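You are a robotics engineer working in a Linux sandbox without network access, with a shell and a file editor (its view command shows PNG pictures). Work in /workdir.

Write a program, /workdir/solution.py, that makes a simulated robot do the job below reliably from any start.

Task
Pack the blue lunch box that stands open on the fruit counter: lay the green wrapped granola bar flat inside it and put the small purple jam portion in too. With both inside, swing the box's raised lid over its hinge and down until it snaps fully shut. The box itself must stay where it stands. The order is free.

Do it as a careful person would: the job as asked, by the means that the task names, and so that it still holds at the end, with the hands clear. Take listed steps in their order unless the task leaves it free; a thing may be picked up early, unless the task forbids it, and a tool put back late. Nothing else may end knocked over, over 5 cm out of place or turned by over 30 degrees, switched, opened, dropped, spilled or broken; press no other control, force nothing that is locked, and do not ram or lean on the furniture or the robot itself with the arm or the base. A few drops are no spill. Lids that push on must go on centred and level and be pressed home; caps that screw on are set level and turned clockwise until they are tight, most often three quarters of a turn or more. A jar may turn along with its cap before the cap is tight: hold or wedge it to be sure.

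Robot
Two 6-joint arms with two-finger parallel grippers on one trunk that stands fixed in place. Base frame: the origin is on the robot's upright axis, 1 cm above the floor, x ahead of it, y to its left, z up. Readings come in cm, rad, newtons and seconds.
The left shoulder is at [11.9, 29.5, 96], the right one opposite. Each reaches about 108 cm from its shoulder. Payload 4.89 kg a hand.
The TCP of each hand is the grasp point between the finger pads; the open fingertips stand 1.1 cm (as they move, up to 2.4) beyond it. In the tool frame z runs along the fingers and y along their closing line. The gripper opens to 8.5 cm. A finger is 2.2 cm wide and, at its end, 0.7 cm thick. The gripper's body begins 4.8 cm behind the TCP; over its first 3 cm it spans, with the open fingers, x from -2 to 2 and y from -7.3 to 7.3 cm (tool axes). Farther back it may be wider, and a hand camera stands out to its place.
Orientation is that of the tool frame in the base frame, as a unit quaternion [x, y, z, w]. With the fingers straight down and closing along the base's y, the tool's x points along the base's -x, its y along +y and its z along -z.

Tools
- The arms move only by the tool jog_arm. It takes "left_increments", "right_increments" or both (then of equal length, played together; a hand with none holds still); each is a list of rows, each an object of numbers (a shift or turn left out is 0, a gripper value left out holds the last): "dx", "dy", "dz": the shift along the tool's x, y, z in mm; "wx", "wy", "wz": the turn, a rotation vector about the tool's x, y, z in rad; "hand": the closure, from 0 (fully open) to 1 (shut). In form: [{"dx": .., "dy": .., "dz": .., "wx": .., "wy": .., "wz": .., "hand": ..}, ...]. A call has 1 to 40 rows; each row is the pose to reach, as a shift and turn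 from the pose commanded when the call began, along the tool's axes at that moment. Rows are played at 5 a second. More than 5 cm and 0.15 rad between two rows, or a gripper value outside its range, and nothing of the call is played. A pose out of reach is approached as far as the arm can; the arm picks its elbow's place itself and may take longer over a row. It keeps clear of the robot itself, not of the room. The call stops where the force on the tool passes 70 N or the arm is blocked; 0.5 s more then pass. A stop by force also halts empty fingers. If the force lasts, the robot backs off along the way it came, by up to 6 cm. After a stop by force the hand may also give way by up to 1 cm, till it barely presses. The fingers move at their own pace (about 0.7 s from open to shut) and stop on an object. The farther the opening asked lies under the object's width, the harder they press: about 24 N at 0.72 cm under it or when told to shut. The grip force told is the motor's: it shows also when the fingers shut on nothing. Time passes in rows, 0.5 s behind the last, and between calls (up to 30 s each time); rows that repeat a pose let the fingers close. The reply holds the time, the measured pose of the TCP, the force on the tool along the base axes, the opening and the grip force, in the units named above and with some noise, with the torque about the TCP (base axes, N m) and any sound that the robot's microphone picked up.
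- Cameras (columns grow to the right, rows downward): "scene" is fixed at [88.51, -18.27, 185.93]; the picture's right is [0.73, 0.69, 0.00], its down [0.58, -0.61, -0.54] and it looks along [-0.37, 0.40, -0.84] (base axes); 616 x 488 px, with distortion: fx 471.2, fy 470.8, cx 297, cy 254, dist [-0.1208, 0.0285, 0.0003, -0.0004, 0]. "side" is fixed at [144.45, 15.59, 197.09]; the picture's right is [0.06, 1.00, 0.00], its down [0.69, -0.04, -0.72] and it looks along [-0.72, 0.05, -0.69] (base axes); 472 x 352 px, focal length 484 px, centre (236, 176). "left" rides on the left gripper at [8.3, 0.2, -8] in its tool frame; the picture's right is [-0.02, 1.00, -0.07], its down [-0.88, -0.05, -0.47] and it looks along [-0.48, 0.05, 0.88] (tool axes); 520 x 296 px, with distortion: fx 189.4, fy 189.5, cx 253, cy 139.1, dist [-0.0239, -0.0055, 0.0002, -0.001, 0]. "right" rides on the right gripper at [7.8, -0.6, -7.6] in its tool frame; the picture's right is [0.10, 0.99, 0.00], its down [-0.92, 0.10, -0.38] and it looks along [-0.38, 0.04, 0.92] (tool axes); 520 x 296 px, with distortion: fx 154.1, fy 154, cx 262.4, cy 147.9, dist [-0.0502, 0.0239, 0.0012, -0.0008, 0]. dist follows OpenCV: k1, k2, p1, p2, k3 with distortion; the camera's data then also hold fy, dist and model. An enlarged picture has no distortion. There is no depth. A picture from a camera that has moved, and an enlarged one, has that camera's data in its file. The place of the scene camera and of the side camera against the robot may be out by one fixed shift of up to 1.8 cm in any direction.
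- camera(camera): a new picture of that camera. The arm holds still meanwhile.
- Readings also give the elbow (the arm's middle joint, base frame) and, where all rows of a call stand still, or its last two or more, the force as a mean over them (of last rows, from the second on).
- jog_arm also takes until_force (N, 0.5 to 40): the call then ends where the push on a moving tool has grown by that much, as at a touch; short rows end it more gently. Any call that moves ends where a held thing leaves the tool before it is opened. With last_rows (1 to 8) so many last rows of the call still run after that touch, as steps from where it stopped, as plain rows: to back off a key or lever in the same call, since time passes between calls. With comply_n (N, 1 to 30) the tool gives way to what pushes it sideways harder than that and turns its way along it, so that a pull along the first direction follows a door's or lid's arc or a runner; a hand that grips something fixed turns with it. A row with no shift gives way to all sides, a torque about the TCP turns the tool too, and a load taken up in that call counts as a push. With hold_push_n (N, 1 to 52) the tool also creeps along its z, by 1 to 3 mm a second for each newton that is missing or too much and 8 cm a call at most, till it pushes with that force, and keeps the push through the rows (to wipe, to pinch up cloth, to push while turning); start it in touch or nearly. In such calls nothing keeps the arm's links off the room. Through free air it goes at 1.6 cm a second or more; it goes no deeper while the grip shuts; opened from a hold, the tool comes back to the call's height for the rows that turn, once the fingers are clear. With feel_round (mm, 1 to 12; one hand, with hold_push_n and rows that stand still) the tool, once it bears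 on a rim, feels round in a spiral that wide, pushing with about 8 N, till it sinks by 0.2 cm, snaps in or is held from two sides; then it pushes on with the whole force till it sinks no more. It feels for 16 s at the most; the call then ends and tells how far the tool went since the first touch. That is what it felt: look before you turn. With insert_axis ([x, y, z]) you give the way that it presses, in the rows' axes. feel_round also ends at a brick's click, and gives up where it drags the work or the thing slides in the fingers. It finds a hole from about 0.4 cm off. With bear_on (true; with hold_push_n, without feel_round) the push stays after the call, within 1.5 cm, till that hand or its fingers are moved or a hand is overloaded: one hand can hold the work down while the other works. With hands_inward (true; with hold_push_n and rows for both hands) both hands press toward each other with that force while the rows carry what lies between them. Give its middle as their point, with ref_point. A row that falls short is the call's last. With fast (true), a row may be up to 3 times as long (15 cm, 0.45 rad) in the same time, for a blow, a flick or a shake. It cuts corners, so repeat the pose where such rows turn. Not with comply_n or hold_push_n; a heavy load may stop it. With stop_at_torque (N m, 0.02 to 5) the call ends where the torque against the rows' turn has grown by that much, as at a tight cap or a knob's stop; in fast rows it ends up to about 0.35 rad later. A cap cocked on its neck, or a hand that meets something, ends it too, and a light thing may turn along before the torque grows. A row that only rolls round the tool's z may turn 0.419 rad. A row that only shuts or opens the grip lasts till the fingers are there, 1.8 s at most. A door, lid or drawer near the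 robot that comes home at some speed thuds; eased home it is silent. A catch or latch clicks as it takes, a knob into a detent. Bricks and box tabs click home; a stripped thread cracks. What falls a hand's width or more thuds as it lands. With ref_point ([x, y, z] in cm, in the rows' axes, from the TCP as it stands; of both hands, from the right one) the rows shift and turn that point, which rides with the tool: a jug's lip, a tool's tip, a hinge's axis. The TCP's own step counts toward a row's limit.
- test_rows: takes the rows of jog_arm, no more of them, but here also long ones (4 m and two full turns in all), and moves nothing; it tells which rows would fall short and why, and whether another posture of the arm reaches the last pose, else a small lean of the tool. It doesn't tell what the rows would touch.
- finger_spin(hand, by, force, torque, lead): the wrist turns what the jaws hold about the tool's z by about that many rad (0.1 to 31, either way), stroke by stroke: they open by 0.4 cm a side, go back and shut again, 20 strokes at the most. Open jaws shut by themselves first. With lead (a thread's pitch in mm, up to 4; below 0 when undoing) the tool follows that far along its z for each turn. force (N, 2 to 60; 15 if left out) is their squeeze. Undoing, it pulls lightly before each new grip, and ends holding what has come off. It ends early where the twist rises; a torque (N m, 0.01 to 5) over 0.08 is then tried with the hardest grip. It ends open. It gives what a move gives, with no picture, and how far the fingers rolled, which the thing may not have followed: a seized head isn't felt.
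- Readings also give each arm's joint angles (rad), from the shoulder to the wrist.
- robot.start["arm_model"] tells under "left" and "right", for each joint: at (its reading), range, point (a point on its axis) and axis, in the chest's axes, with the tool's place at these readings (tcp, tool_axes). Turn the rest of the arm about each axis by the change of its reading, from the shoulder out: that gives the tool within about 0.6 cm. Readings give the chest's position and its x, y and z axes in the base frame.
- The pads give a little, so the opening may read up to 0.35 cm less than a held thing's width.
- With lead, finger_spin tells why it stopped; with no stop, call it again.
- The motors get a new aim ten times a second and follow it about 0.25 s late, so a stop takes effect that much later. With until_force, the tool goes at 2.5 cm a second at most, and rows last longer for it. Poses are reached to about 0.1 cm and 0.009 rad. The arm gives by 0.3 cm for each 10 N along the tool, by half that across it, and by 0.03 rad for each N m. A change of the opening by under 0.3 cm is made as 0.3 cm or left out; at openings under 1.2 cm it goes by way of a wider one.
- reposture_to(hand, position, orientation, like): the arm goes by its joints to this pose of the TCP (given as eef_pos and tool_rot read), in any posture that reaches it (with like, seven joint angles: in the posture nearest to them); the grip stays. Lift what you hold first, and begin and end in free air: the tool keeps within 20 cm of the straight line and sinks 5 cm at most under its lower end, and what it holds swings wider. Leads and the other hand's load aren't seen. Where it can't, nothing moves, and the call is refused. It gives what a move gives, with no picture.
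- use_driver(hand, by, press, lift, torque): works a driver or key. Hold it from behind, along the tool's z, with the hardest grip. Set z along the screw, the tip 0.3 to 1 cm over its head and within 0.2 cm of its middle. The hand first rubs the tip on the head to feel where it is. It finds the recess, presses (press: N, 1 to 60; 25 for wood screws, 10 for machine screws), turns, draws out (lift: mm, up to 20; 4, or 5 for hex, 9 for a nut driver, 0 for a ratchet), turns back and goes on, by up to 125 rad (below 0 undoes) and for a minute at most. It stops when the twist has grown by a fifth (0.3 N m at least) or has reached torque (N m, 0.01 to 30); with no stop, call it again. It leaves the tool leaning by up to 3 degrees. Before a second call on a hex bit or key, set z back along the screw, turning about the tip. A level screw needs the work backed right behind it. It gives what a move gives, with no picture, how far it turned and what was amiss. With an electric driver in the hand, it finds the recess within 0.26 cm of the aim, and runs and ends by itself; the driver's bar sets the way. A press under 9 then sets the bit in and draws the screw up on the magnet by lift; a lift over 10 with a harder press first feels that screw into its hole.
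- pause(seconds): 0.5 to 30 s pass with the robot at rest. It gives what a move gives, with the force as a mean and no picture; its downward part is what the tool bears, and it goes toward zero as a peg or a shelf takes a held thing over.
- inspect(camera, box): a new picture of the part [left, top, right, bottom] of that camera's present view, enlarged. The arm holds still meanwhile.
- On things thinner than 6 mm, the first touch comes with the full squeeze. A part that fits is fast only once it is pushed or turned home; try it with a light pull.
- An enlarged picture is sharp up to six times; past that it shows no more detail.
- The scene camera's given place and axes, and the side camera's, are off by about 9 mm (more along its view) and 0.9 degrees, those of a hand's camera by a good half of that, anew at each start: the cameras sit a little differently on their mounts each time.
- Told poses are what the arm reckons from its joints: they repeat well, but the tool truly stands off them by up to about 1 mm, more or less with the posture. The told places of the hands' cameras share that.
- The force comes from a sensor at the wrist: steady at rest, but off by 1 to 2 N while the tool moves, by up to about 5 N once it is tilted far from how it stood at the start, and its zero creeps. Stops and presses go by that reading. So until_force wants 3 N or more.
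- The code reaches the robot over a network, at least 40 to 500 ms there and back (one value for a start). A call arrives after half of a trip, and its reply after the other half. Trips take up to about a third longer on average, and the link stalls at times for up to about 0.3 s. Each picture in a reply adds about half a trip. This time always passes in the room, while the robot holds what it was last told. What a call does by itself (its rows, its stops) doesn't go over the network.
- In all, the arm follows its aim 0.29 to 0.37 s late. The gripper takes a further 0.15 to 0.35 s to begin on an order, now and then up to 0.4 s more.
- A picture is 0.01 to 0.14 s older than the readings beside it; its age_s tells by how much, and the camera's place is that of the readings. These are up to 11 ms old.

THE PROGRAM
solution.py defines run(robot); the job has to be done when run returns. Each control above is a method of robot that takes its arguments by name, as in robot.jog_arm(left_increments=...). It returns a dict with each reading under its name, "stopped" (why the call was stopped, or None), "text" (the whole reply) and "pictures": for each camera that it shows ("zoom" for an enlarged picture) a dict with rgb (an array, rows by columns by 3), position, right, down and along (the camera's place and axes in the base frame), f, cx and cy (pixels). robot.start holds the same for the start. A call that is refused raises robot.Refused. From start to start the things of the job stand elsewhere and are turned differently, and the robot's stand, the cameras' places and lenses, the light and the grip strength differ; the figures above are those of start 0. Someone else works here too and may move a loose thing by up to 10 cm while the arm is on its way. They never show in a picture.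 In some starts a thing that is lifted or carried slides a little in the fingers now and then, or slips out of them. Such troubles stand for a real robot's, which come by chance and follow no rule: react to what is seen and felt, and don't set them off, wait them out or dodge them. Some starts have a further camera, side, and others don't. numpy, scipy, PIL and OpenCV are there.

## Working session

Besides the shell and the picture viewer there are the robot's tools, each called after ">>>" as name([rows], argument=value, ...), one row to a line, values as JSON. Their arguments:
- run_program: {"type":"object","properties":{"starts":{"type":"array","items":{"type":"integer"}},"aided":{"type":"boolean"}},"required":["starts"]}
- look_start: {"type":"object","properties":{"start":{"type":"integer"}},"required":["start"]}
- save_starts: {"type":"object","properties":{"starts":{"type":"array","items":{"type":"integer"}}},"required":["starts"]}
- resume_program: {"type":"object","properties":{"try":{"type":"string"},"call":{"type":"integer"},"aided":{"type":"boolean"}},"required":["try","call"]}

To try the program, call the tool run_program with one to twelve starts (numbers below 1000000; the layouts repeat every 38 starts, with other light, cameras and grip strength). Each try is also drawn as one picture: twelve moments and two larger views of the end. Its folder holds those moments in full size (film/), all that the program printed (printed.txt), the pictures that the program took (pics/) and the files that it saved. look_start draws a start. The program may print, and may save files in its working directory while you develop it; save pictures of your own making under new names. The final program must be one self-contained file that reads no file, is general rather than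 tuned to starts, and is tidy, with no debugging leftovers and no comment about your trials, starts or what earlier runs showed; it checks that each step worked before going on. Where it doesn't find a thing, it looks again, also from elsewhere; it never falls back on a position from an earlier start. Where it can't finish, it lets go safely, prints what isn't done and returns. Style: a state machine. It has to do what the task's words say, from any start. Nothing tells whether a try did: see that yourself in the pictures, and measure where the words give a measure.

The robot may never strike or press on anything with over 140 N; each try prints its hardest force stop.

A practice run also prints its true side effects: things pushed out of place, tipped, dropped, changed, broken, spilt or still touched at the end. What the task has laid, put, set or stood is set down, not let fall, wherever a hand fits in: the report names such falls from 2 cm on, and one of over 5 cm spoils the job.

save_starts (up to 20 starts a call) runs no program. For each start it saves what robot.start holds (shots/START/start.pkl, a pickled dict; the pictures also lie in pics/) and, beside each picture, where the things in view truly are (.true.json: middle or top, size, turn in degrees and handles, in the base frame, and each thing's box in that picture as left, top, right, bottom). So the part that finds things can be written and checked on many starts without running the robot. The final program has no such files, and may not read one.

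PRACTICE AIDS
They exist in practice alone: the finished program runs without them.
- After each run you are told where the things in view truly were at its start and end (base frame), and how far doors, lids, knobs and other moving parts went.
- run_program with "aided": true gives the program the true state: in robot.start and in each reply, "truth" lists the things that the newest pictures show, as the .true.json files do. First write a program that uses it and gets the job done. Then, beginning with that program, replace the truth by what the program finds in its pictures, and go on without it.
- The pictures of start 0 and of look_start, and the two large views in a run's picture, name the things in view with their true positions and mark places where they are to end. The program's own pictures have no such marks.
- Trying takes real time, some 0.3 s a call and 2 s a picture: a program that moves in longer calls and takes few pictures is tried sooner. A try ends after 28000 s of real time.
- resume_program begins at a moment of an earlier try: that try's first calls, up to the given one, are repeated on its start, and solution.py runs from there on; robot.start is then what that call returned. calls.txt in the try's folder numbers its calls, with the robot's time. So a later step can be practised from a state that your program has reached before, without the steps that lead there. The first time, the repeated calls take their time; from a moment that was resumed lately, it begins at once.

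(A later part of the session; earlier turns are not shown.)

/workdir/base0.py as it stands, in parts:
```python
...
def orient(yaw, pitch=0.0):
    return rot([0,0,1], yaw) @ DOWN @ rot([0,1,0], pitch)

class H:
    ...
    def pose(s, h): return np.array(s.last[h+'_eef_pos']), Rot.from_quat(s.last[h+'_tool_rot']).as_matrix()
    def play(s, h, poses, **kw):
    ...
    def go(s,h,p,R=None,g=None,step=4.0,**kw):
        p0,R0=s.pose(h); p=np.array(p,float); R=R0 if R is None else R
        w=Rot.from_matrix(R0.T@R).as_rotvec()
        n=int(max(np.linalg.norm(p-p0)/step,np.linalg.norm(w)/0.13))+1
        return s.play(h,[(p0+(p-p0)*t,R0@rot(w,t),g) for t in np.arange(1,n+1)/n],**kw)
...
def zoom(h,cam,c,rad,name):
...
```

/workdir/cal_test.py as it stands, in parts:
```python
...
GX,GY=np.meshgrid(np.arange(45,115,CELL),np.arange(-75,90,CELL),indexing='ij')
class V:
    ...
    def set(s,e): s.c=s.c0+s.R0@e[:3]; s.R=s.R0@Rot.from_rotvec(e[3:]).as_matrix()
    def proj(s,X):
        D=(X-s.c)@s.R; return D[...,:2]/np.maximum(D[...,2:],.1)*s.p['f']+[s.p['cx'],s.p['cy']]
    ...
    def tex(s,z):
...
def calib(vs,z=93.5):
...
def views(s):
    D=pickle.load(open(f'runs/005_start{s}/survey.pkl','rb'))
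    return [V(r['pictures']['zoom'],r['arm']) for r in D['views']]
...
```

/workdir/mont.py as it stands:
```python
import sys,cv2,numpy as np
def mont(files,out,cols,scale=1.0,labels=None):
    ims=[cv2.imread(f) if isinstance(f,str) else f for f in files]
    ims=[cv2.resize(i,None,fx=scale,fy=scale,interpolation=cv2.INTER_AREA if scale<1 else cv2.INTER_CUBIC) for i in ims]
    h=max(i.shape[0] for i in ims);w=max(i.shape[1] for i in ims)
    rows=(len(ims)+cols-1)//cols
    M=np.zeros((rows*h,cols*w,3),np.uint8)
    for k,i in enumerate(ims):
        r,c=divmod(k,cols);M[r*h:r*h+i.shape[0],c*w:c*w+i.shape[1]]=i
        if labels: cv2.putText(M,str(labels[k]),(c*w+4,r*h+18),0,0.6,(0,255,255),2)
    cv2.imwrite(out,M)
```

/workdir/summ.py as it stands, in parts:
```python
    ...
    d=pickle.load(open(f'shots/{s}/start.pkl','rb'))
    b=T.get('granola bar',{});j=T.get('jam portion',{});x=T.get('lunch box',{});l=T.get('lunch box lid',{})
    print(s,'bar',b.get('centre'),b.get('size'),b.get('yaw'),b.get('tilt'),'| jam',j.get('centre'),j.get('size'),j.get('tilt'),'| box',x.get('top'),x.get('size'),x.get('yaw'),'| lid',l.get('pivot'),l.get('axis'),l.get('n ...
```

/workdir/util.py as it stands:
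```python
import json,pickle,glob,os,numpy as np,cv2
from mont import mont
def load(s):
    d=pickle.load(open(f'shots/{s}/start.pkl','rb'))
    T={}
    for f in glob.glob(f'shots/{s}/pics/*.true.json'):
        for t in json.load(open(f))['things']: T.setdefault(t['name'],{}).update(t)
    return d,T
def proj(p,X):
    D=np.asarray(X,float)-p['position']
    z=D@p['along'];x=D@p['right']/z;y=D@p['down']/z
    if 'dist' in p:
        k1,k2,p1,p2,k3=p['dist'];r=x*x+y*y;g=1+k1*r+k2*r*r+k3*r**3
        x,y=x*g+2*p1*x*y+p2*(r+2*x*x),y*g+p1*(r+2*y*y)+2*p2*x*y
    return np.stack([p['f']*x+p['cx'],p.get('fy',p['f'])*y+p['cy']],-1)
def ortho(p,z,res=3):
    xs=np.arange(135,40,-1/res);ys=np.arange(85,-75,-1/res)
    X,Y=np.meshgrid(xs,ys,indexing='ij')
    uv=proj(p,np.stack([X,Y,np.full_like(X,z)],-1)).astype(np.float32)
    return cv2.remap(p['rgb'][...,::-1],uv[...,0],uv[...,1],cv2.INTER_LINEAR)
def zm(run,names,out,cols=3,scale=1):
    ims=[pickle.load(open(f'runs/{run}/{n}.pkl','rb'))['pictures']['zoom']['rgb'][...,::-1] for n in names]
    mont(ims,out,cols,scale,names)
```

View /workdir/v/a.png

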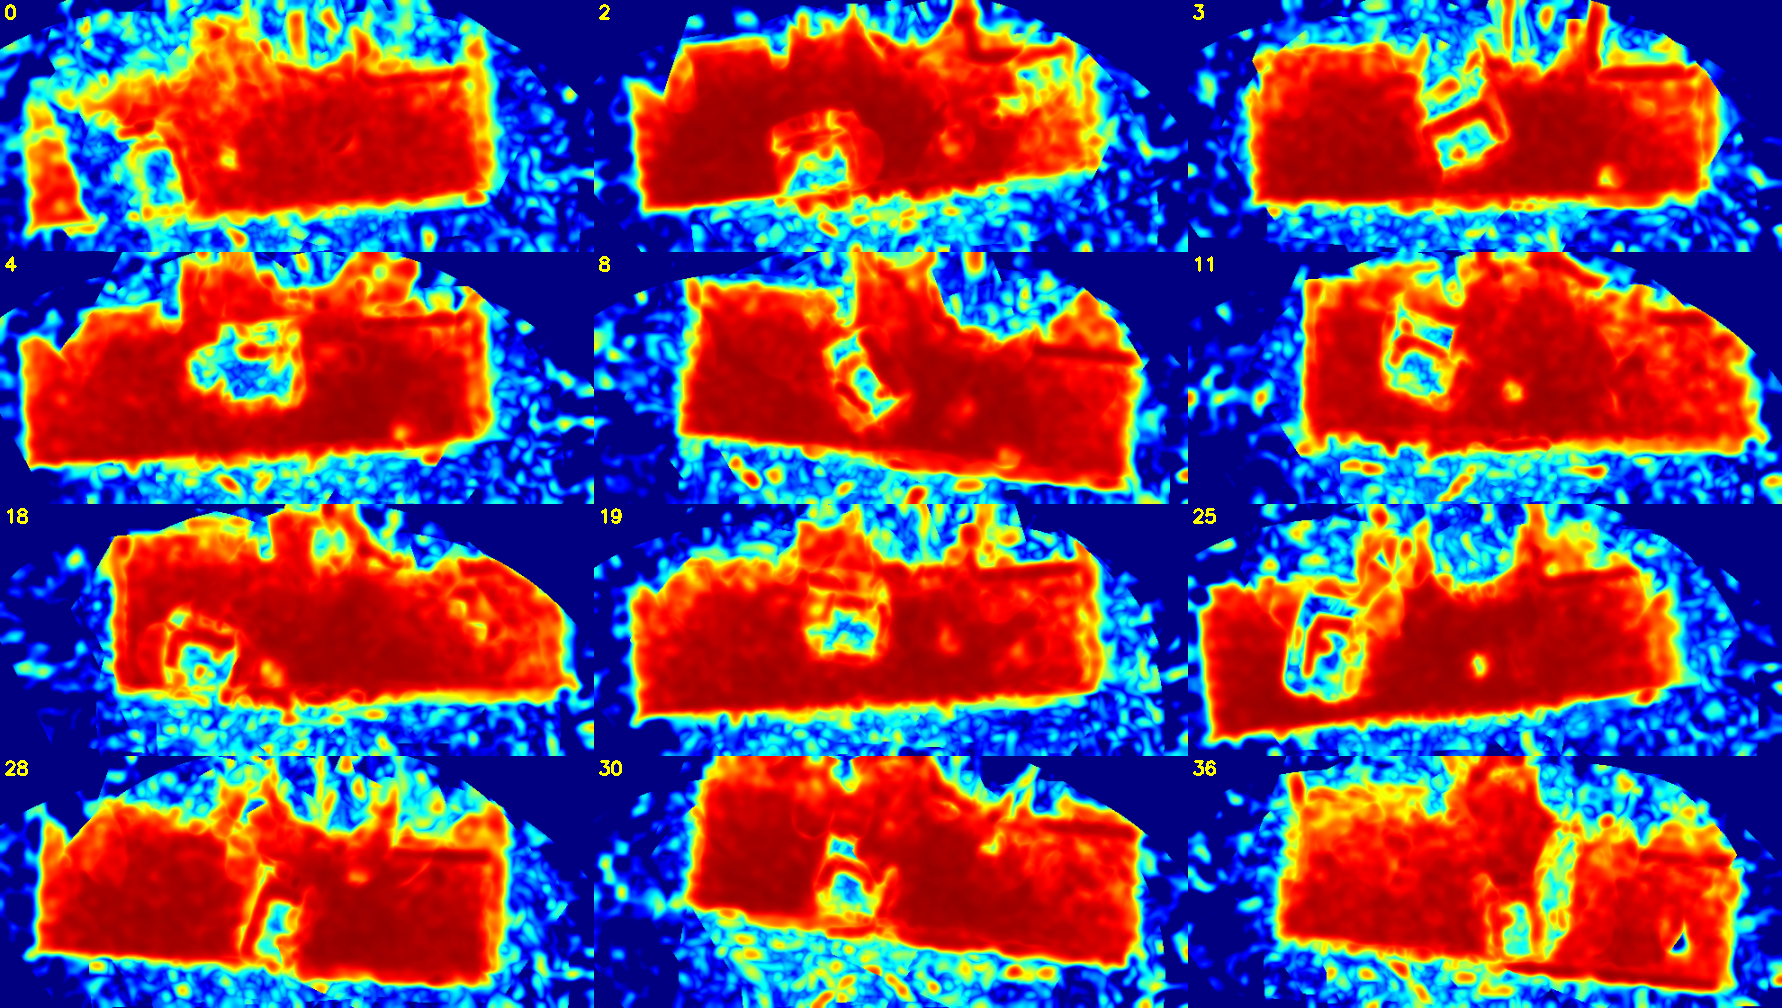

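```bash
cd /workdir && cat > cal2.py <<'E'
from cal_test import *
C=pickle.load(open('cal.pkl','rb'))
def free2(vs,z):
    T=[v.tex(z) for v in vs]
    G=lambda a:cv2.GaussianBlur(a,(0,0),4)
    X=np.stack([GX,GY,np.full_like(GX,z)],-1)
    M=[G(t) for t,_ in T]
    E=[G(t*t)-m*m for (t,_),m in zip(T,M)]
    per=np.zeros((len(vs),)+GX.shape,np.float32)
    for i,j in itertools.combinations(range(len(vs)),2):
        if np.linalg.norm(vs[i].c-vs[j].c)<6: continue
        n=(G(T[i][0]*T[j][0])-M[i]*M[j])/np.sqrt(E[i]*E[j]+0.01)*(T[i][1]&T[j][1])
        per[i]=np.maximum(per[i],n);per[j]=np.maximum(per[j],n)
    votes=np.zeros(GX.shape);col=np.zeros(GX.shape+(3,),np.uint8);bd=np.full(GX.shape,1e9)
    for v,n,t in zip(vs,per,T):
        uv=v.proj(X).astype(np.float32)
        im=cv2.remap(v.p['rgb'],uv[...,0],uv[...,1],cv2.INTER_LINEAR)
        L=np.log(cv2.GaussianBlur(im,(0,0),1.5)+10.0)
        ok=n>0.6
        if ok.sum()<100: continue
        D=L-np.median(L[ok],0);m=D.mean(-1)
        votes+=ok&(np.abs(D-m[...,None]).max(-1)<0.12)&(np.abs(m)<0.6)
        d=np.linalg.norm(X-v.c,axis=-1);u=t[1]&(d<bd);col[u]=im[u];bd[u]=d[u]
    return votes,col
if __name__=='__main__':
  ims=[]
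  for s,x in C.items():
    vs=views(s)
    for v in vs: v.set(x[:6] if v.arm=='left' else x[6:12])
    votes,col=free2(vs,x[12])
    m=cv2.morphologyEx((votes>=2).astype(np.uint8),cv2.MORPH_OPEN,np.ones((5,5),np.uint8))
    col=col[...,::-1].copy();col[m>0]=col[m>0]*0.6+np.array([0,100,0])
    ims.append(np.ascontiguousarray(col[::-1,::-1]))
  mont(ims,'v/a.png',3,0.9,list(C))
  for s in (4,8,19,25):
    for off in (0,-0.5):
        vs=views(s)
        for v in vs: v.p['cx']+=off;v.p['cy']+=off
        x,n,m=calib(vs);print(s,off,round(m,4),round(x[12]-load(s)[1]['granola bar']['foot_top_z'][0],2))
E
python3 cal2.py
```

```text
4 0 0.0467 0.28
4 -0.5 0.0472 0.33
8 0 0.0428 0.18
8 -0.5 0.0401 0.22
19 0 0.0301 0.33
19 -0.5 0.0336 0.37
25 0 0.0308 0.25
25 -0.5 0.0288 0.3
```

View /workdir/v/a.png

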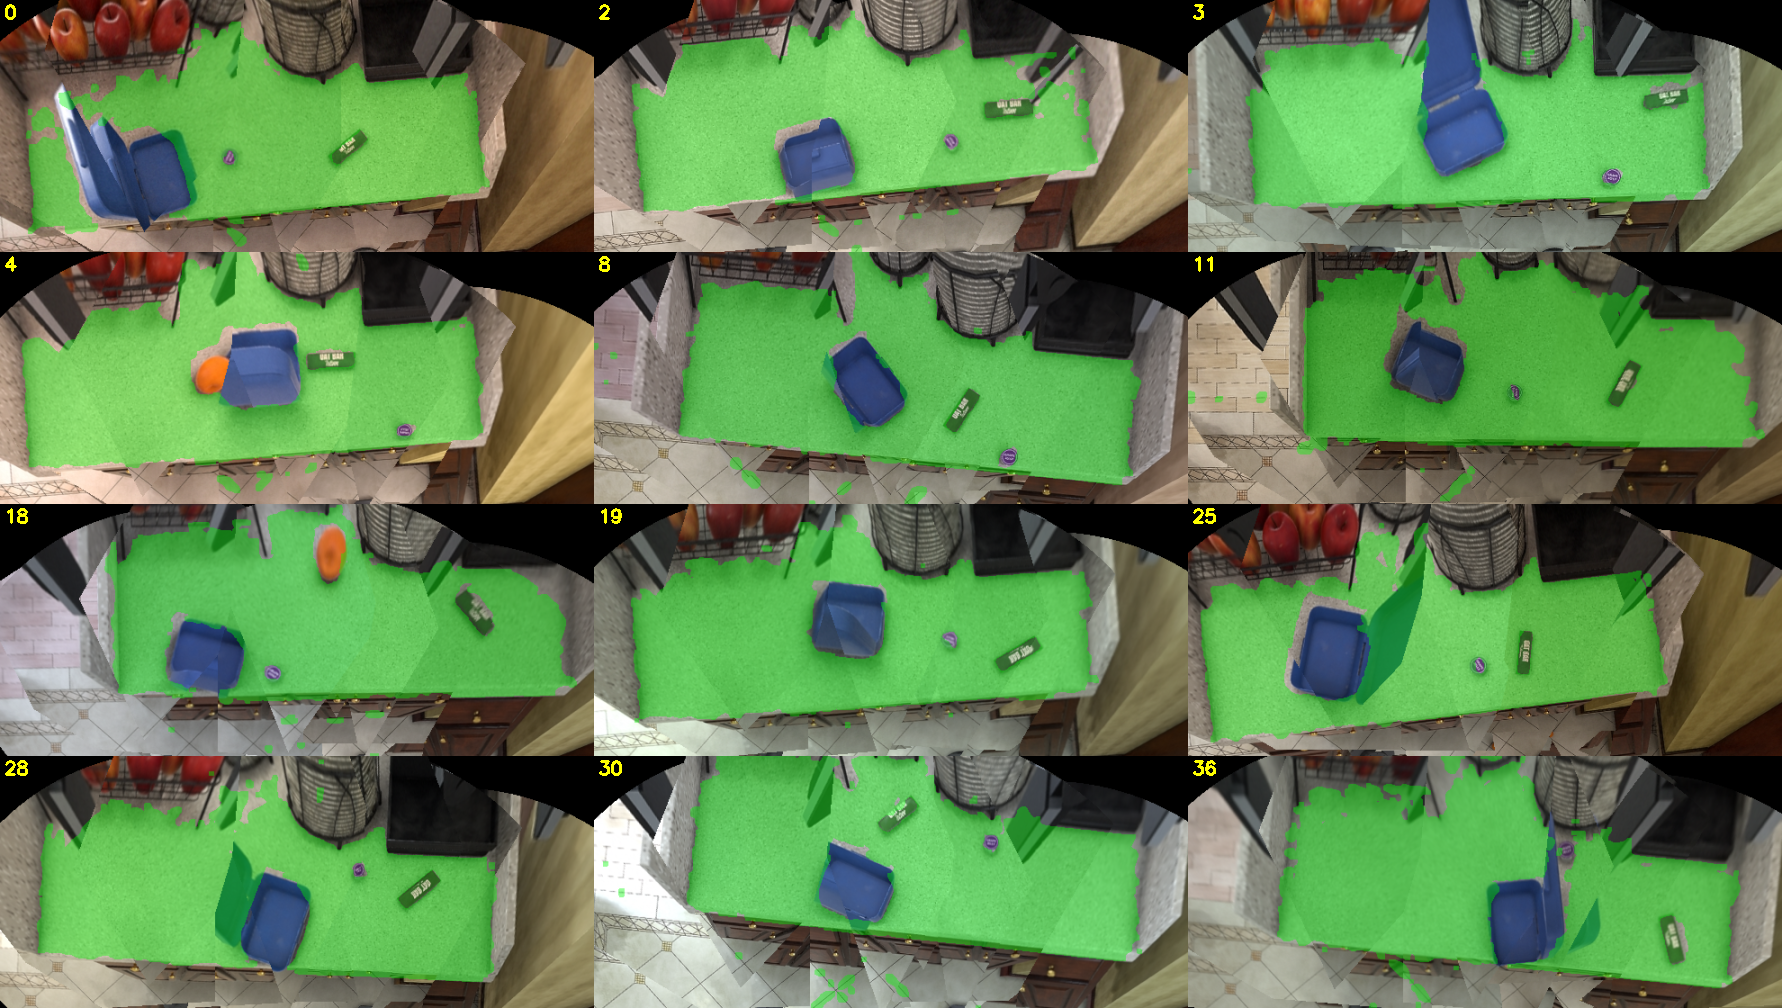

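```bash
cd /workdir && cat > col.py <<'E'
from cal_test import *
def hsv(rgb):
    im=cv2.GaussianBlur(rgb.astype(np.float32),(0,0),0.7)
    hi,lo=im.max(-1),im.min(-1)
    grey=(lo>0.6*hi)&(hi>np.median(hi))&(hi<250)
    w=np.median(im[grey],0)
    return cv2.cvtColor(im/w,cv2.COLOR_RGB2HSV)
def masks(rgb):
    h,s,v=cv2.split(hsv(rgb))
    c=s*v
    return (h>195)&(h<243)&(s>0.36)&(c>0.08),(h>85)&(h<165)&(s>0.3)&(c>0.07),(h>250)&(h<305)&(s>0.2)&(c>0.08)
if __name__=='__main__':
  ims=[]
  for s in [0,2,3,4,8,11,18,19,25,28,30,36]:
    vs=views(s)
    for i in (3,8):
        rgb=vs[i].p['rgb'];o=(rgb[...,::-1]*0.6).astype(np.uint8)
        for m,c in zip(masks(rgb),[(255,100,0),(0,255,0),(255,0,255)]): o[m]=c
        ims.append(o)
  mont(ims,'v/a.png',4,0.9)
  ims=[]
  for s in range(1,40,2):
        rgb=load(s)[0]['pictures']['scene']['rgb'];o=(rgb[...,::-1]*0.6).astype(np.uint8)
        for m,c in zip(masks(rgb),[(255,100,0),(0,255,0),(255,0,255)]): o[m]=c
        ims.append(o)
  mont(ims,'v/b.png',5,0.6)
E
python3 col.py
```

```text
(no output)
```

View /workdir/v/a.png

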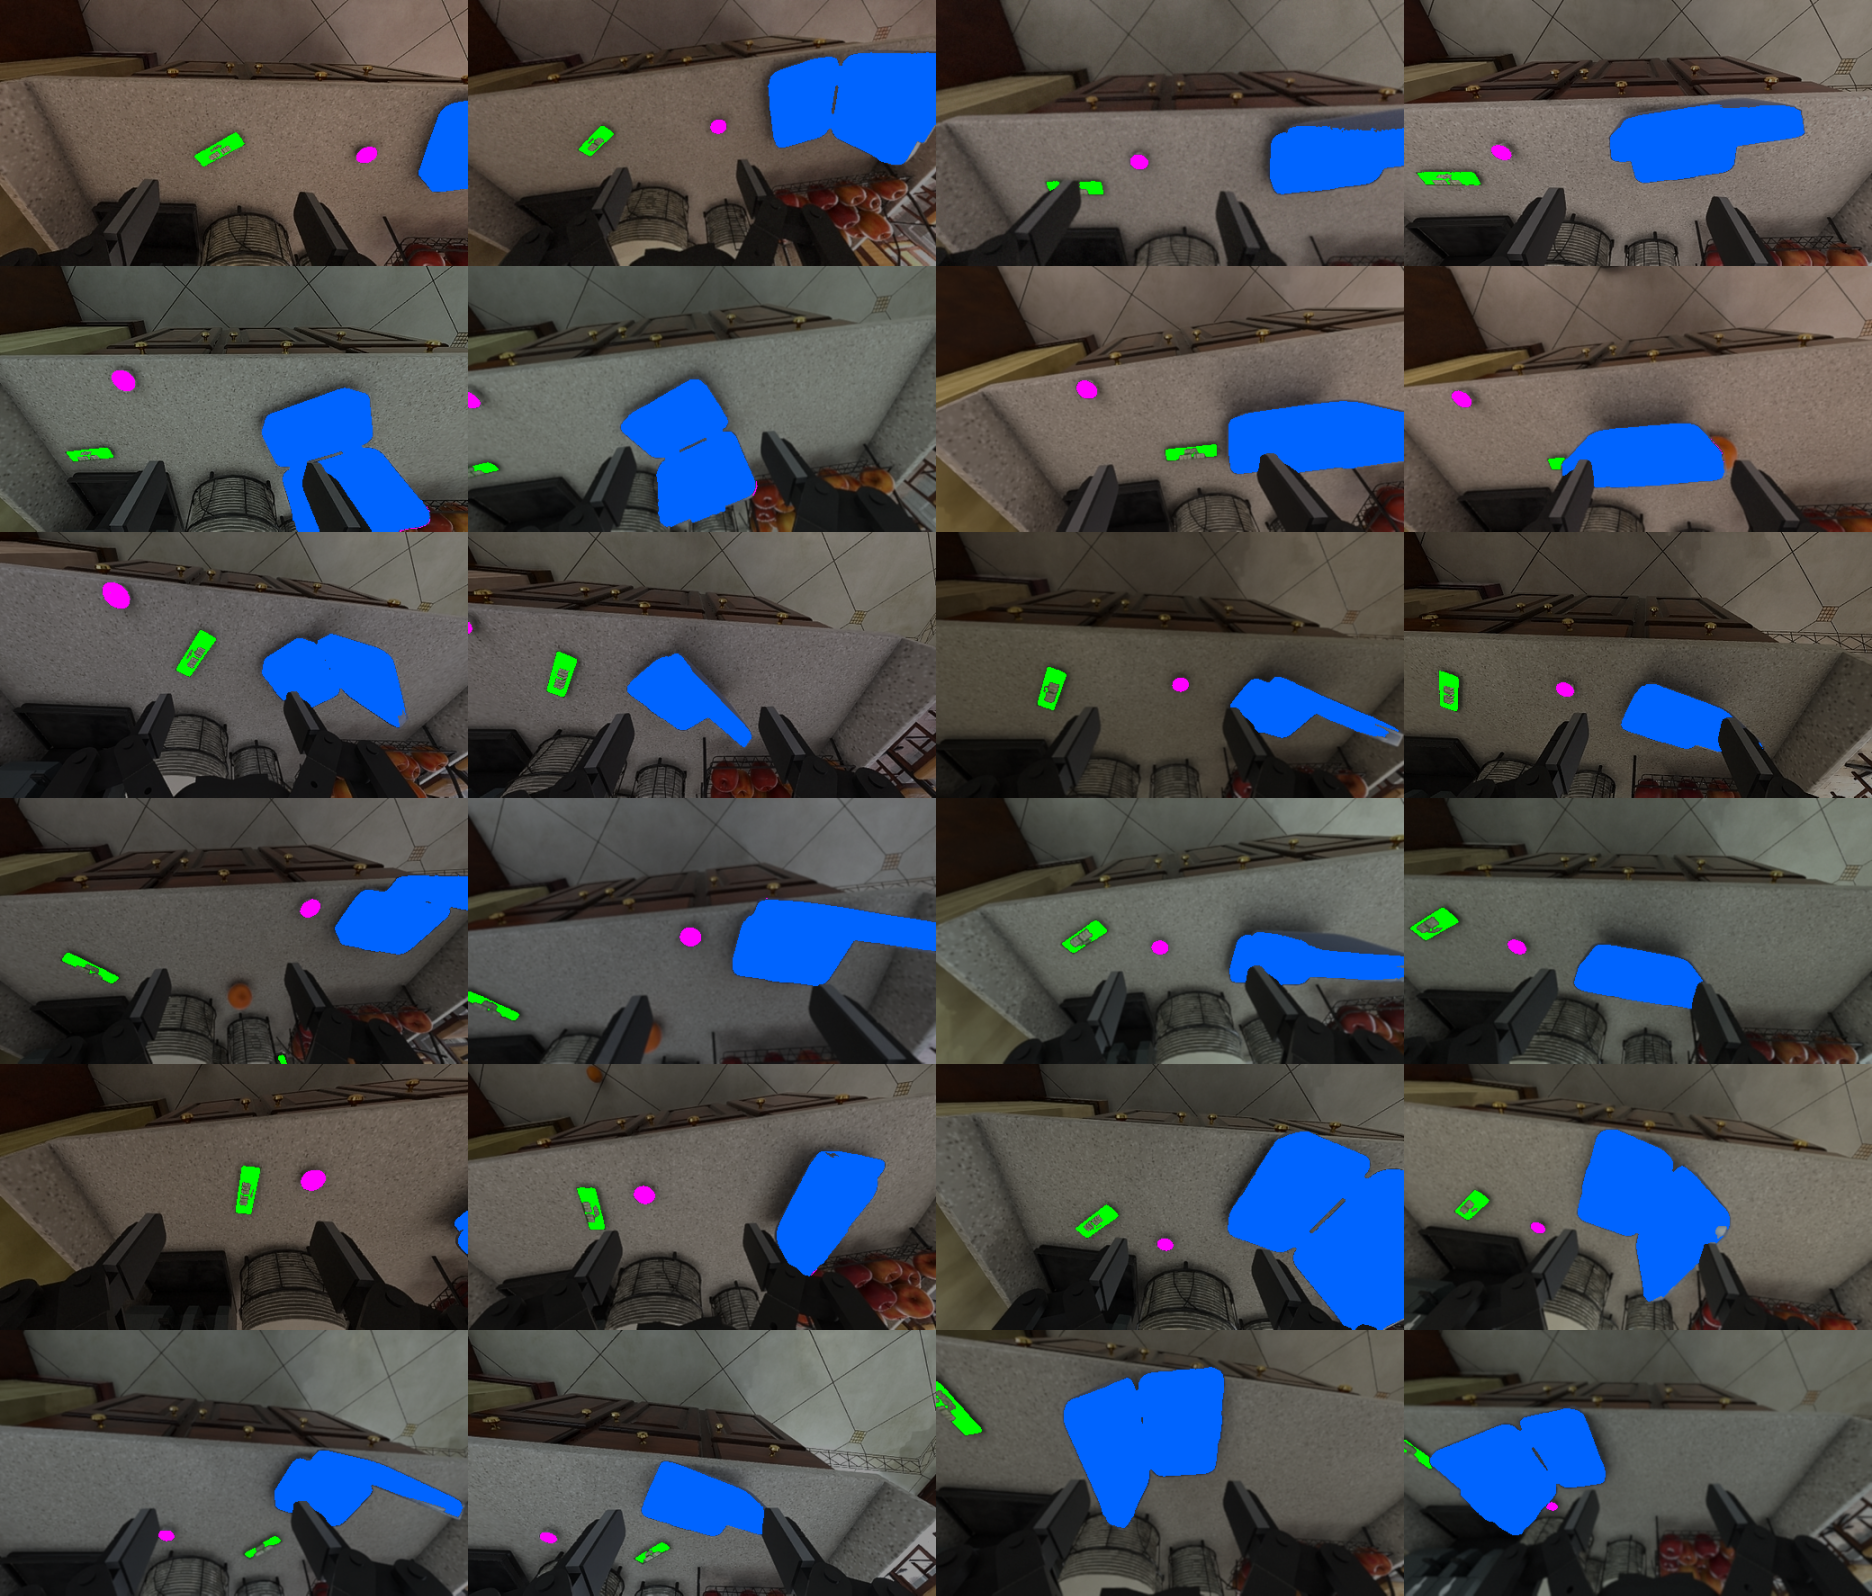

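```bash
cd /workdir && cat > shape.py <<'E'
from col import *
C=pickle.load(open('cal.pkl','rb'))
def ring(a,b,r,z):
    t=np.linspace(0,np.pi/2,5);q=np.c_[a-r+r*np.cos(t),b-r+r*np.sin(t),np.full(5,z)]
    return np.concatenate([q*[i,j,1] for i in(1,-1) for j in (1,-1)])
def parts(S,x,y,z,yaw,k,ang):
    a,b,r,h,i0,z1,i1,la,lb,lr,lz0,lz1,lz2,li2,lz3,li3,tv=S
    base=np.concatenate([ring(a-i0,b-i0,r-i0*.6,0),ring(a-i1,b-i1,r-i1,z1),ring(a,b,r,h)])
    lid=np.concatenate([ring(la,lb,lr,lz0),ring(la,lb,lr,lz1),ring(la-li2,lb-li2,lr-li2*.6,lz2),ring(la-li3,lb-li3,lr-li3*.6,lz3)])
    tab=np.array([[u,v,w] for u in(-3.3,3.3) for v in (-6.5,-tv) for w in (4.6,5.6)])
    piv=np.array([0,7.05,4.5]);Rl=Rot.from_rotvec([-ang,0,0]).as_matrix()
    Rz=Rot.from_rotvec([0,0,yaw]).as_matrix()
    return [k*p@Rz.T+[x,y,z] for p in (base,(lid-piv)@Rl.T+piv,(tab-piv)@Rl.T+piv)]
def sd(poly,pts):
    idx=cv2.convexHull(poly.astype(np.float32),returnPoints=False).ravel();P=poly[idx]
    e=np.roll(P,-1,0)-P;n=np.c_[e[:,1],-e[:,0]];n/=np.linalg.norm(n,axis=1)[:,None]+1e-9
    return (pts@n.T-(P*n).sum(1)).max(1)
def edges(v):
    m=masks(v.p['rgb'])[0].astype(np.uint8)
    h,s,val=cv2.split(hsv(v.p['rgb']))
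    dark=cv2.dilate(cv2.morphologyEx(((val<0.45)&(m==0)).astype(np.uint8),cv2.MORPH_OPEN,np.ones((3,3))),np.ones((7,7)))
    cs=[c[:,0] for c in cv2.findContours(m,cv2.RETR_EXTERNAL,cv2.CHAIN_APPROX_NONE)[0] if len(c)>60]
    if not cs: return np.zeros((0,2))
    p=np.concatenate(cs)[::4];p=p[(p>2).all(1)&(p<np.array(m.shape[::-1])-3).all(1)];return p[dark[p[:,1],p[:,0]]==0].astype(float)
data=[]
for s,x in C.items():
    vs=views(s);d,T=load(s)
    for v in vs: v.set(x[:6] if v.arm=='left' else x[6:12]);v.e=edges(v)
    vs=[v for v in vs if len(v.e)>20]
    L=T['lunch box lid'];c=T['lunch box']['top']
    k=np.linalg.norm(np.array(L['handles'][0])-L['pivot'])/14.27
    k2=[t['size'][0] for f in glob.glob(f'shots/{s}/pics/*.true.json') for t in json.load(open(f))['things'] if 'top' in t][0]/18.2
    data.append((s,vs,np.array([c[0],c[1],x[12],np.radians(T['lunch box']['yaw']),k2,np.radians(105)])))
def res(S,vs,P):
    pp=parts(S,*P)
    return np.concatenate([(np.min([sd(v.proj(q),v.e) for q in pp],0))*np.linalg.norm(v.c-P[:3]-[0,0,6])/v.p['f'] for v in vs])
S=np.array([10.45,6.85,2.5,4.3,0.9,1,0.2,10.45,6.85,2.5,4.4,6.2,7,0.5,7.4,1.4,7.6])
S0=S.copy()
sol=least_squares(lambda S:np.r_[np.concatenate([res(S,vs,P) for s,vs,P in data]),(S-S0)*0.3],S,loss='cauchy',f_scale=0.15,diff_step=1e-3,max_nfev=15);S=sol.x
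print(dict(zip('a,b,r,h,i0,z1,i1,la,lb,lr,lz0,lz1,lz2,li2,lz3,li3,tv'.split(','),S.round(2).tolist())))
for s,vs,P in data:
    f=lambda q:res(S,vs,np.r_[q[:2],P[2],q[2:]])
    q=least_squares(f,np.delete(P,2),loss='cauchy',f_scale=0.15).x;e=q-np.delete(P,2)
    print(s,e[:2].round(2),np.degrees(e[[2,4]]).round(1),e[3].round(3),np.median(np.abs(f(q))).round(3))
E
python3 shape.py
```

```text
{'a': 10.35, 'b': 6.85, 'r': 2.62, 'h': 4.04, 'i0': 1.06, 'z1': 1.13, 'i1': 0.66, 'la': 10.28, 'lb': 6.79, 'lr': 2.2, 'lz0': 4.69, 'lz1': 4.69, 'lz2': 6.84, 'li2': 0.41, 'lz3': 7.36, 'li3': 1.84, 'tv': 6.97}
0 [-0.06  0.06] [ 0.3 -0.3] 0.001 0.106
2 [-0.02  0.06] [-0.3  0.1] -0.001 0.114
3 [-0.01  0.07] [-0.1 -0.1] 0.001 0.088
4 [ 0.01 -0.09] [ 0.1 -0. ] -0.003 0.108
8 [-0.   -0.13] [ 0.  -0.2] 0.002 0.096
11 [0.05 0.04] [0.3 0.1] 0.002 0.111
18 [-0.06  0.06] [-0.1  0.3] -0.0 0.096
19 [ 0.06 -0.07] [0.2 0.2] -0.012 0.189
25 [-0.02 -0.11] [-0.1  0. ] 0.003 0.075
28 [-0.04 -0.04] [-0.2  0. ] 0.004 0.09
30 [0.03 0.  ] [0.5 0.3] -0.001 0.117
36 [0.05 0.05] [-0.1  1. ] -0.001 0.101
```

```bash
cd /workdir && cat base0.py > solution.py; cat >> solution.py <<'E'
def run(robot):
    h=H(robot); Z=np.array([0,0,1.])
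    def truth(cam='right'):
        T={}
        for t in robot.camera(camera=cam)['truth']: T.setdefault(t['name'],{}).update(t)
        return T
    def st(tag,a='right'):
        r=h.last; print(tag,r['clock'],r[a+'_eef_pos'],r[a+'_grip_width'],r[a+'_grasp_force'],[l[:60] for l in r['text'].split('\n') if not l.startswith(('left','right','chest','clock'))])
    h.go('left',[38,40,125])
    a='right'
    for k in range(2):
        T=truth(); b=np.array(T['granola bar']['centre']); y=np.radians((T['granola bar']['yaw']+90)%180-90); R=orient(y); z0=T['granola bar']['foot_top_z'][0]
        h.go(a,b+Z*9,R)
    h.go(a,b+[-10,0,9],orient(y+0.9)); zoom(h,a,b,6,'c_1')
    h.go(a,b+Z*7,R); zoom(h,a,b,8,'c_2')
    p=np.array([b[0],b[1],z0+2.45])
    h.go(a,p,g=0.3,step=1.5); st('down')
    for w in (4.3,4.0,3.7,3.4):
        h.play(a,[(p,R,1-w/8.5)]*3); st('w %s'%w)
    h.go(a,p+Z*6); st('lift'); zoom(h,a,b+Z*6,10,'c_3')
    h.play(a,[(p+Z*6,R,0)]*5); print(truth()['granola bar']); st('dropped')
    h.go(a,p+Z*12,orient(0))
    for k in range(2):
        T=truth(); j=np.array(T['jam portion']['centre'])
        h.go(a,j+Z*9,orient(0))
    h.go(a,j+[-8,0,6],orient(0)); zoom(h,a,j,4,'c_4')
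    for k in range(2):
        R=orient(0,0.95); j=np.array(truth()['jam portion']['centre'])
        p=np.array([j[0],j[1],z0+1.1 if k==0 else j[2]-0.4])-R[:,2]*2.25+R[:,2]*[.9,.9,0]
        h.go(a,p+Z*7,R,g=0.3); h.go(a,p,R,step=1); h.play(a,[(p,R,1-3.5/8.5)]*5); st('grip')
        h.go(a,p+Z*7,R); R=orient(0,-0.62); h.go(a,p+Z*7,R); zoom(h,a,p+Z*6,4,'c_%d'%(5+2*k))
        h.go(a,p-Z,R,step=0.3,until_force=3); p,_=h.pose(a); h.play(a,[(p,R,0.3)]*5)
        h.go(a,p+Z*9,R); h.go(a,p+Z*9+[3,0,0],orient(0),g=0); T=truth(); print(T['jam portion']); zoom(h,a,T['jam portion']['centre'],4,'c_%d'%(6+2*k))
    j=np.array(T['jam portion']['centre'])
    h.go(a,j+[-8,0,8],orient(0)); zoom(h,a,j,4,'c_9')
E
```

```text
(no output)
```

>>> run_program(starts=[9], aided=true)

```text
start 9: the program crashed; ended at 34 s after 33 calls; force stops 0; side effects: granola bar was dropped, not set down; granola bar was let fall 6 cm into its place; picture: runs/006_start9/film.png
truly, at the start (base frame, cm): granola bar middle [69.3, -29.3, 94.9], turned -118.0 degrees; lunch box top [80.5, 19.9, 94.5], turned 44.0 degrees; jam portion middle [68.9, -1.1, 94.9], turned 107.0 degrees; lunch box lid middle [72.7, 28.1, 105.2], turned to 105.0 degrees (shut 0.0, open 105.0)
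truly, at the end (base frame, cm): granola bar middle [69.3, -29.3, 94.9], turned -118.0 degrees; lunch box top [80.5, 19.9, 94.5], turned 44.0 degrees; jam portion middle [68.9, -1.1, 94.9], turned 107.0 degrees; lunch box lid middle [72.7, 28.1, 105.2], turned to 105.0 degrees (shut 0.0, open 105.0); lunch box middle [80.5, 19.9, 96.3], turned 44.0 degrees; bowl drawer middle [83.3, 9.2, 76.6], slid to 0.0 (shut 0.0, open 36.0); cutlery drawer middle [82.9, -31.0, 76.6], slid to 0.0 (shut 0.0, open 36.0); paper plate middle [109.2, -8.0, 101.7], turned -29.0 degrees; paper plate middle [109.2, -7.9, 99.6], turned -59.0 degrees; paper plate middle [109.2, -7.9, 103.2], turned 61.0 degrees; paper plate middle [109.3, -8.0, 102.5], turned 1.0 degrees; paper plate middle [109.2, -7.9, 104.6], turned -89.0 degrees; paper plate middle [109.3, -8.0, 101.0], turned -89.0 degrees; paper plate middle [109.2, -7.9, 98.9], turned -29.0 degrees; paper plate middle [109.3, -8.0, 100.3], turned -29.0 degrees; paper plate middle [109.3, -8.0, 103.9], turned -59.0 degrees
truly, parts that move: lunch box lid turns from 0 (shut) to 105 (open) degrees: 105 at the start, 105 to 105 on the way, 105 at the end; cutlery drawer slides from 0 (shut) to 360 (open) mm: 0 at the start, 0 to 0 on the way, 0 at the end; spoon lever slides from 0 (shut) to 18 (open) mm: -0 at the start, -0 to -0 on the way, -0 at the end; fork lever slides from 0 (shut) to 18 (open) mm: -0 at the start, -0 to -0 on the way, -0 at the end; bowl drawer slides from 0 (shut) to 360 (open) mm: 0 at the start, 0 to 0 on the way, 0 at the end
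down 13.1 [69.32, -29.34, 96.53] 5.92 0.0 []
w 4.3 14.5 [69.32, -29.23, 96.51] 4.31 0.1 []
w 4.0 15.9 [69.29, -29.33, 96.66] 4.05 0.8 []
w 3.7 17.3 [69.31, -29.32, 96.68] 3.87 7.7 []
w 3.4 18.7 [69.29, -29.28, 96.69] 3.81 17.1 []
lift 19.9 [69.27, -29.28, 102.3] 3.81 16.2 []
{'name': 'granola bar', 'centre': [69.3, -29.3, 94.9], 'size': [12.7, 4.0, 1.6], 'yaw': -118.0, 'tilt': 0, 'foot_top_z': [94.1, 95.7]}
dropped 22.1 [69.28, -29.3, 102.51] 8.51 0.0 []
Traceback (most recent call last):
  File "solution.py", line 78, in run
    h.go(a,p+Z*7,R,g=0.3); h.go(a,p,R,step=1); h.play(a,[(p,R,1-3.5/8.5)]*5); st('grip')
                                               ~~~~~~^^^^^^^^^^^^^^^^^^^^^^^
  File "solution.py", line 21, in play
    s.last=s.r.jog_arm(**{h+'_increments':rows},**kw)
           ~~~~~~~~~~~^^^^^^^^^^^^^^^^^^^^^^^^^^^^^^^
Refused: row 1 steps farther than a row can; nothing moved
```

```bash
cd /workdir && tail -5 runs/006_start9/calls.txt; ls runs/006_start9/film; python3 -c "
from util import *
ims=[pickle.load(open(f'runs/006_start9/c_{n}.pkl','rb'))['pictures']['zoom']['rgb'][...,::-1] for n in range(1,5)]
mont(ims+sorted(glob.glob('runs/006_start9/film/*'))[-2:],'v/a.png',3,1)"
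```

```text
28 30.4 s camera
29 30.6 s inspect
30 30.8 s camera
31 33.0 s jog_arm
32 34.1 s jog_arm
00_0s.png
01_5s.png
02_5s.png
03_11s.png
04_11s.png
05_17s.png
06_17s.png
07_25s.png
08_25s.png
09_30s.png
10_30s.png
11_34s.png
```

View /workdir/v/a.png

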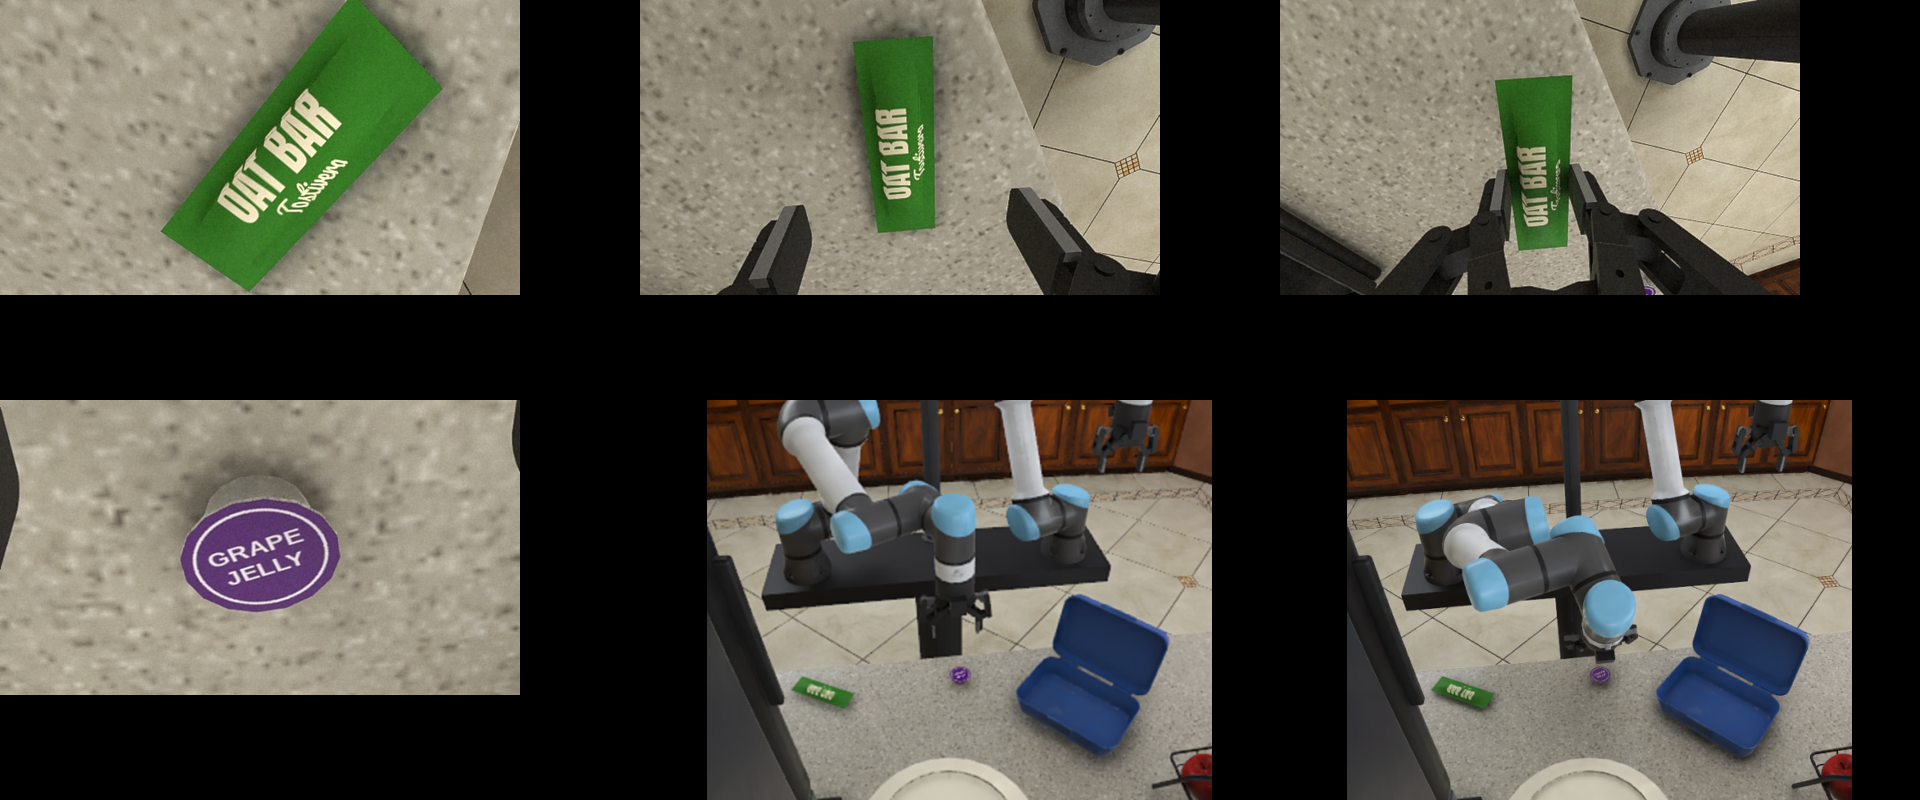

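```bash
cd /workdir && python3 - <<'E'
s=open('solution.py').read()
i=s.index("    for k in range(2):\n        T=truth(); b=");j=s.index("    for k in range(2):\n        T=truth(); j=")
s=s[:i]+s[j:]
s=s.replace("orient(0,0.95)","orient(-1.1,0.95)").replace("orient(0,-0.62)","orient(-1.1,-0.62)")
open('solution.py','w').write(s)
E
```

```text
(no output)
```

>>> run_program(starts=[9], aided=true)

```text
start 9: the program crashed; ended at 8 s after 9 calls; force stops 0; side effects: none; picture: runs/007_start9/film.png
truly, at the start (base frame, cm): granola bar middle [69.3, -29.3, 94.9], turned -118.0 degrees; lunch box top [80.5, 19.9, 94.5], turned 44.0 degrees; jam portion middle [68.9, -1.1, 94.9], turned 107.0 degrees; lunch box lid middle [72.7, 28.1, 105.2], turned to 105.0 degrees (shut 0.0, open 105.0)
truly, at the end (base frame, cm): granola bar middle [69.3, -29.3, 94.9], turned -118.0 degrees; lunch box top [80.5, 19.9, 94.5], turned 44.0 degrees; jam portion middle [68.9, -1.1, 94.9], turned 107.0 degrees; lunch box lid middle [72.7, 28.1, 105.2], turned to 105.0 degrees (shut 0.0, open 105.0); lunch box middle [80.5, 19.9, 96.3], turned 44.0 degrees; bowl drawer middle [83.3, 9.2, 76.6], slid to 0.0 (shut 0.0, open 36.0); cutlery drawer middle [82.9, -31.0, 76.6], slid to 0.0 (shut 0.0, open 36.0)
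truly, parts that move: lunch box lid turns from 0 (shut) to 105 (open) degrees: 105 at the start, 105 to 105 on the way, 105 at the end; bowl drawer slides from 0 (shut) to 360 (open) mm: 0 at the start, 0 to 0 on the way, 0 at the end; cutlery drawer slides from 0 (shut) to 360 (open) mm: 0 at the start, 0 to 0 on the way, 0 at the end
Traceback (most recent call last):
  File "solution.py", line 65, in run
    p=np.array([j[0],j[1],z0+1.1 if k==0 else j[2]-0.4])-R[:,2]*2.25+R[:,2]*[.9,.9,0]
                          ^^
NameError: name 'z0' is not defined
```

```bash
cd /workdir && sed -i "s/^    a='right'$/    a='right'; z0=94.1/" solution.py
```

```text
(no output)
```

>>> run_program(starts=[9], aided=true)

```text
start 9: the program ran to its end; ended at 59 s after 41 calls; force stops 0; side effects: none; picture: runs/008_start9/film.png
truly, at the start (base frame, cm): granola bar middle [69.3, -29.3, 94.9], turned -118.0 degrees; lunch box top [80.5, 19.9, 94.5], turned 44.0 degrees; jam portion middle [68.9, -1.1, 94.9], turned 107.0 degrees; lunch box lid middle [72.7, 28.1, 105.2], turned to 105.0 degrees (shut 0.0, open 105.0)
truly, at the end (base frame, cm): granola bar middle [69.3, -29.3, 94.9], turned -118.0 degrees; lunch box top [80.5, 19.9, 94.5], turned 44.0 degrees; jam portion middle [73.0, -9.8, 94.9], turned 95.0 degrees; lunch box lid middle [72.7, 28.1, 105.2], turned to 105.0 degrees (shut 0.0, open 105.0); lunch box middle [80.5, 19.9, 96.3], turned 44.0 degrees; bowl drawer middle [83.3, 9.2, 76.6], slid to 0.0 (shut 0.0, open 36.0); cutlery drawer middle [82.9, -31.0, 76.6], slid to 0.0 (shut 0.0, open 36.0); spoon lever middle [102.5, -29.2, 109.7], slid to -0.0 (shut 0.0, open 1.8); paper plate middle [109.2, -8.0, 101.7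], turned -29.0 degrees; paper plate middle [109.2, -7.9, 103.2], turned 61.0 degrees; paper plate middle [109.2, -7.9, 104.6], turned -89.0 degrees; paper plate middle [109.2, -7.9, 99.6], turned -59.0 degrees; paper plate middle [109.3, -8.0, 102.5], turned 1.0 degrees; paper plate middle [109.3, -8.0, 101.0], turned -89.0 degrees; paper plate middle [109.3, -8.0, 103.9], turned -59.0 degrees; paper plate middle [109.3, -8.0, 100.3], turned -29.0 degrees
truly, parts that move: lunch box lid turns from 0 (shut) to 105 (open) degrees: 105 at the start, 105 to 105 on the way, 105 at the end; bowl drawer slides from 0 (shut) to 360 (open) mm: 0 at the start, 0 to 0 on the way, 0 at the end; cutlery drawer slides from 0 (shut) to 360 (open) mm: 0 at the start, 0 to 0 on the way, 0 at the end; spoon lever slides from 0 (shut) to 18 (open) mm: -0 at the start, -0 to -0 on the way, -0 at the end
grip 15.8 [69.44, -2.05, 96.53] 4.05 20.3 []
STOP stopped in row 24 (right hand): the force on the tool changed by as much as was asked; the commanded pose now lies on the row's line, as far along as the tool got
{'name': 'jam portion', 'centre': [71.1, -5.8, 94.9], 'size': [4.3, 4.3, 1.6], 'yaw': 99.0, 'tilt': 0, 'foot_top_z': [94.1, 95.7]}
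grip 40.5 [71.68, -6.95, 96.27] 3.96 15.7 []
STOP stopped in row 21 (right hand): the force on the tool changed by as much as was asked; the commanded pose now lies on the row's line, as far along as the tool got
{'name': 'jam portion', 'centre': [73.0, -9.8, 94.9], 'size': [4.3, 4.3, 1.6], 'yaw': 95.0, 'tilt': 0, 'foot_top_z': [94.1, 95.7]}
```

```bash
cd /workdir && python3 -c "
from util import *
zm('008_start9',['c_%d'%i for i in range(5,10)],'v/a.png',3,0.8)"
```

```text
(no output)
```

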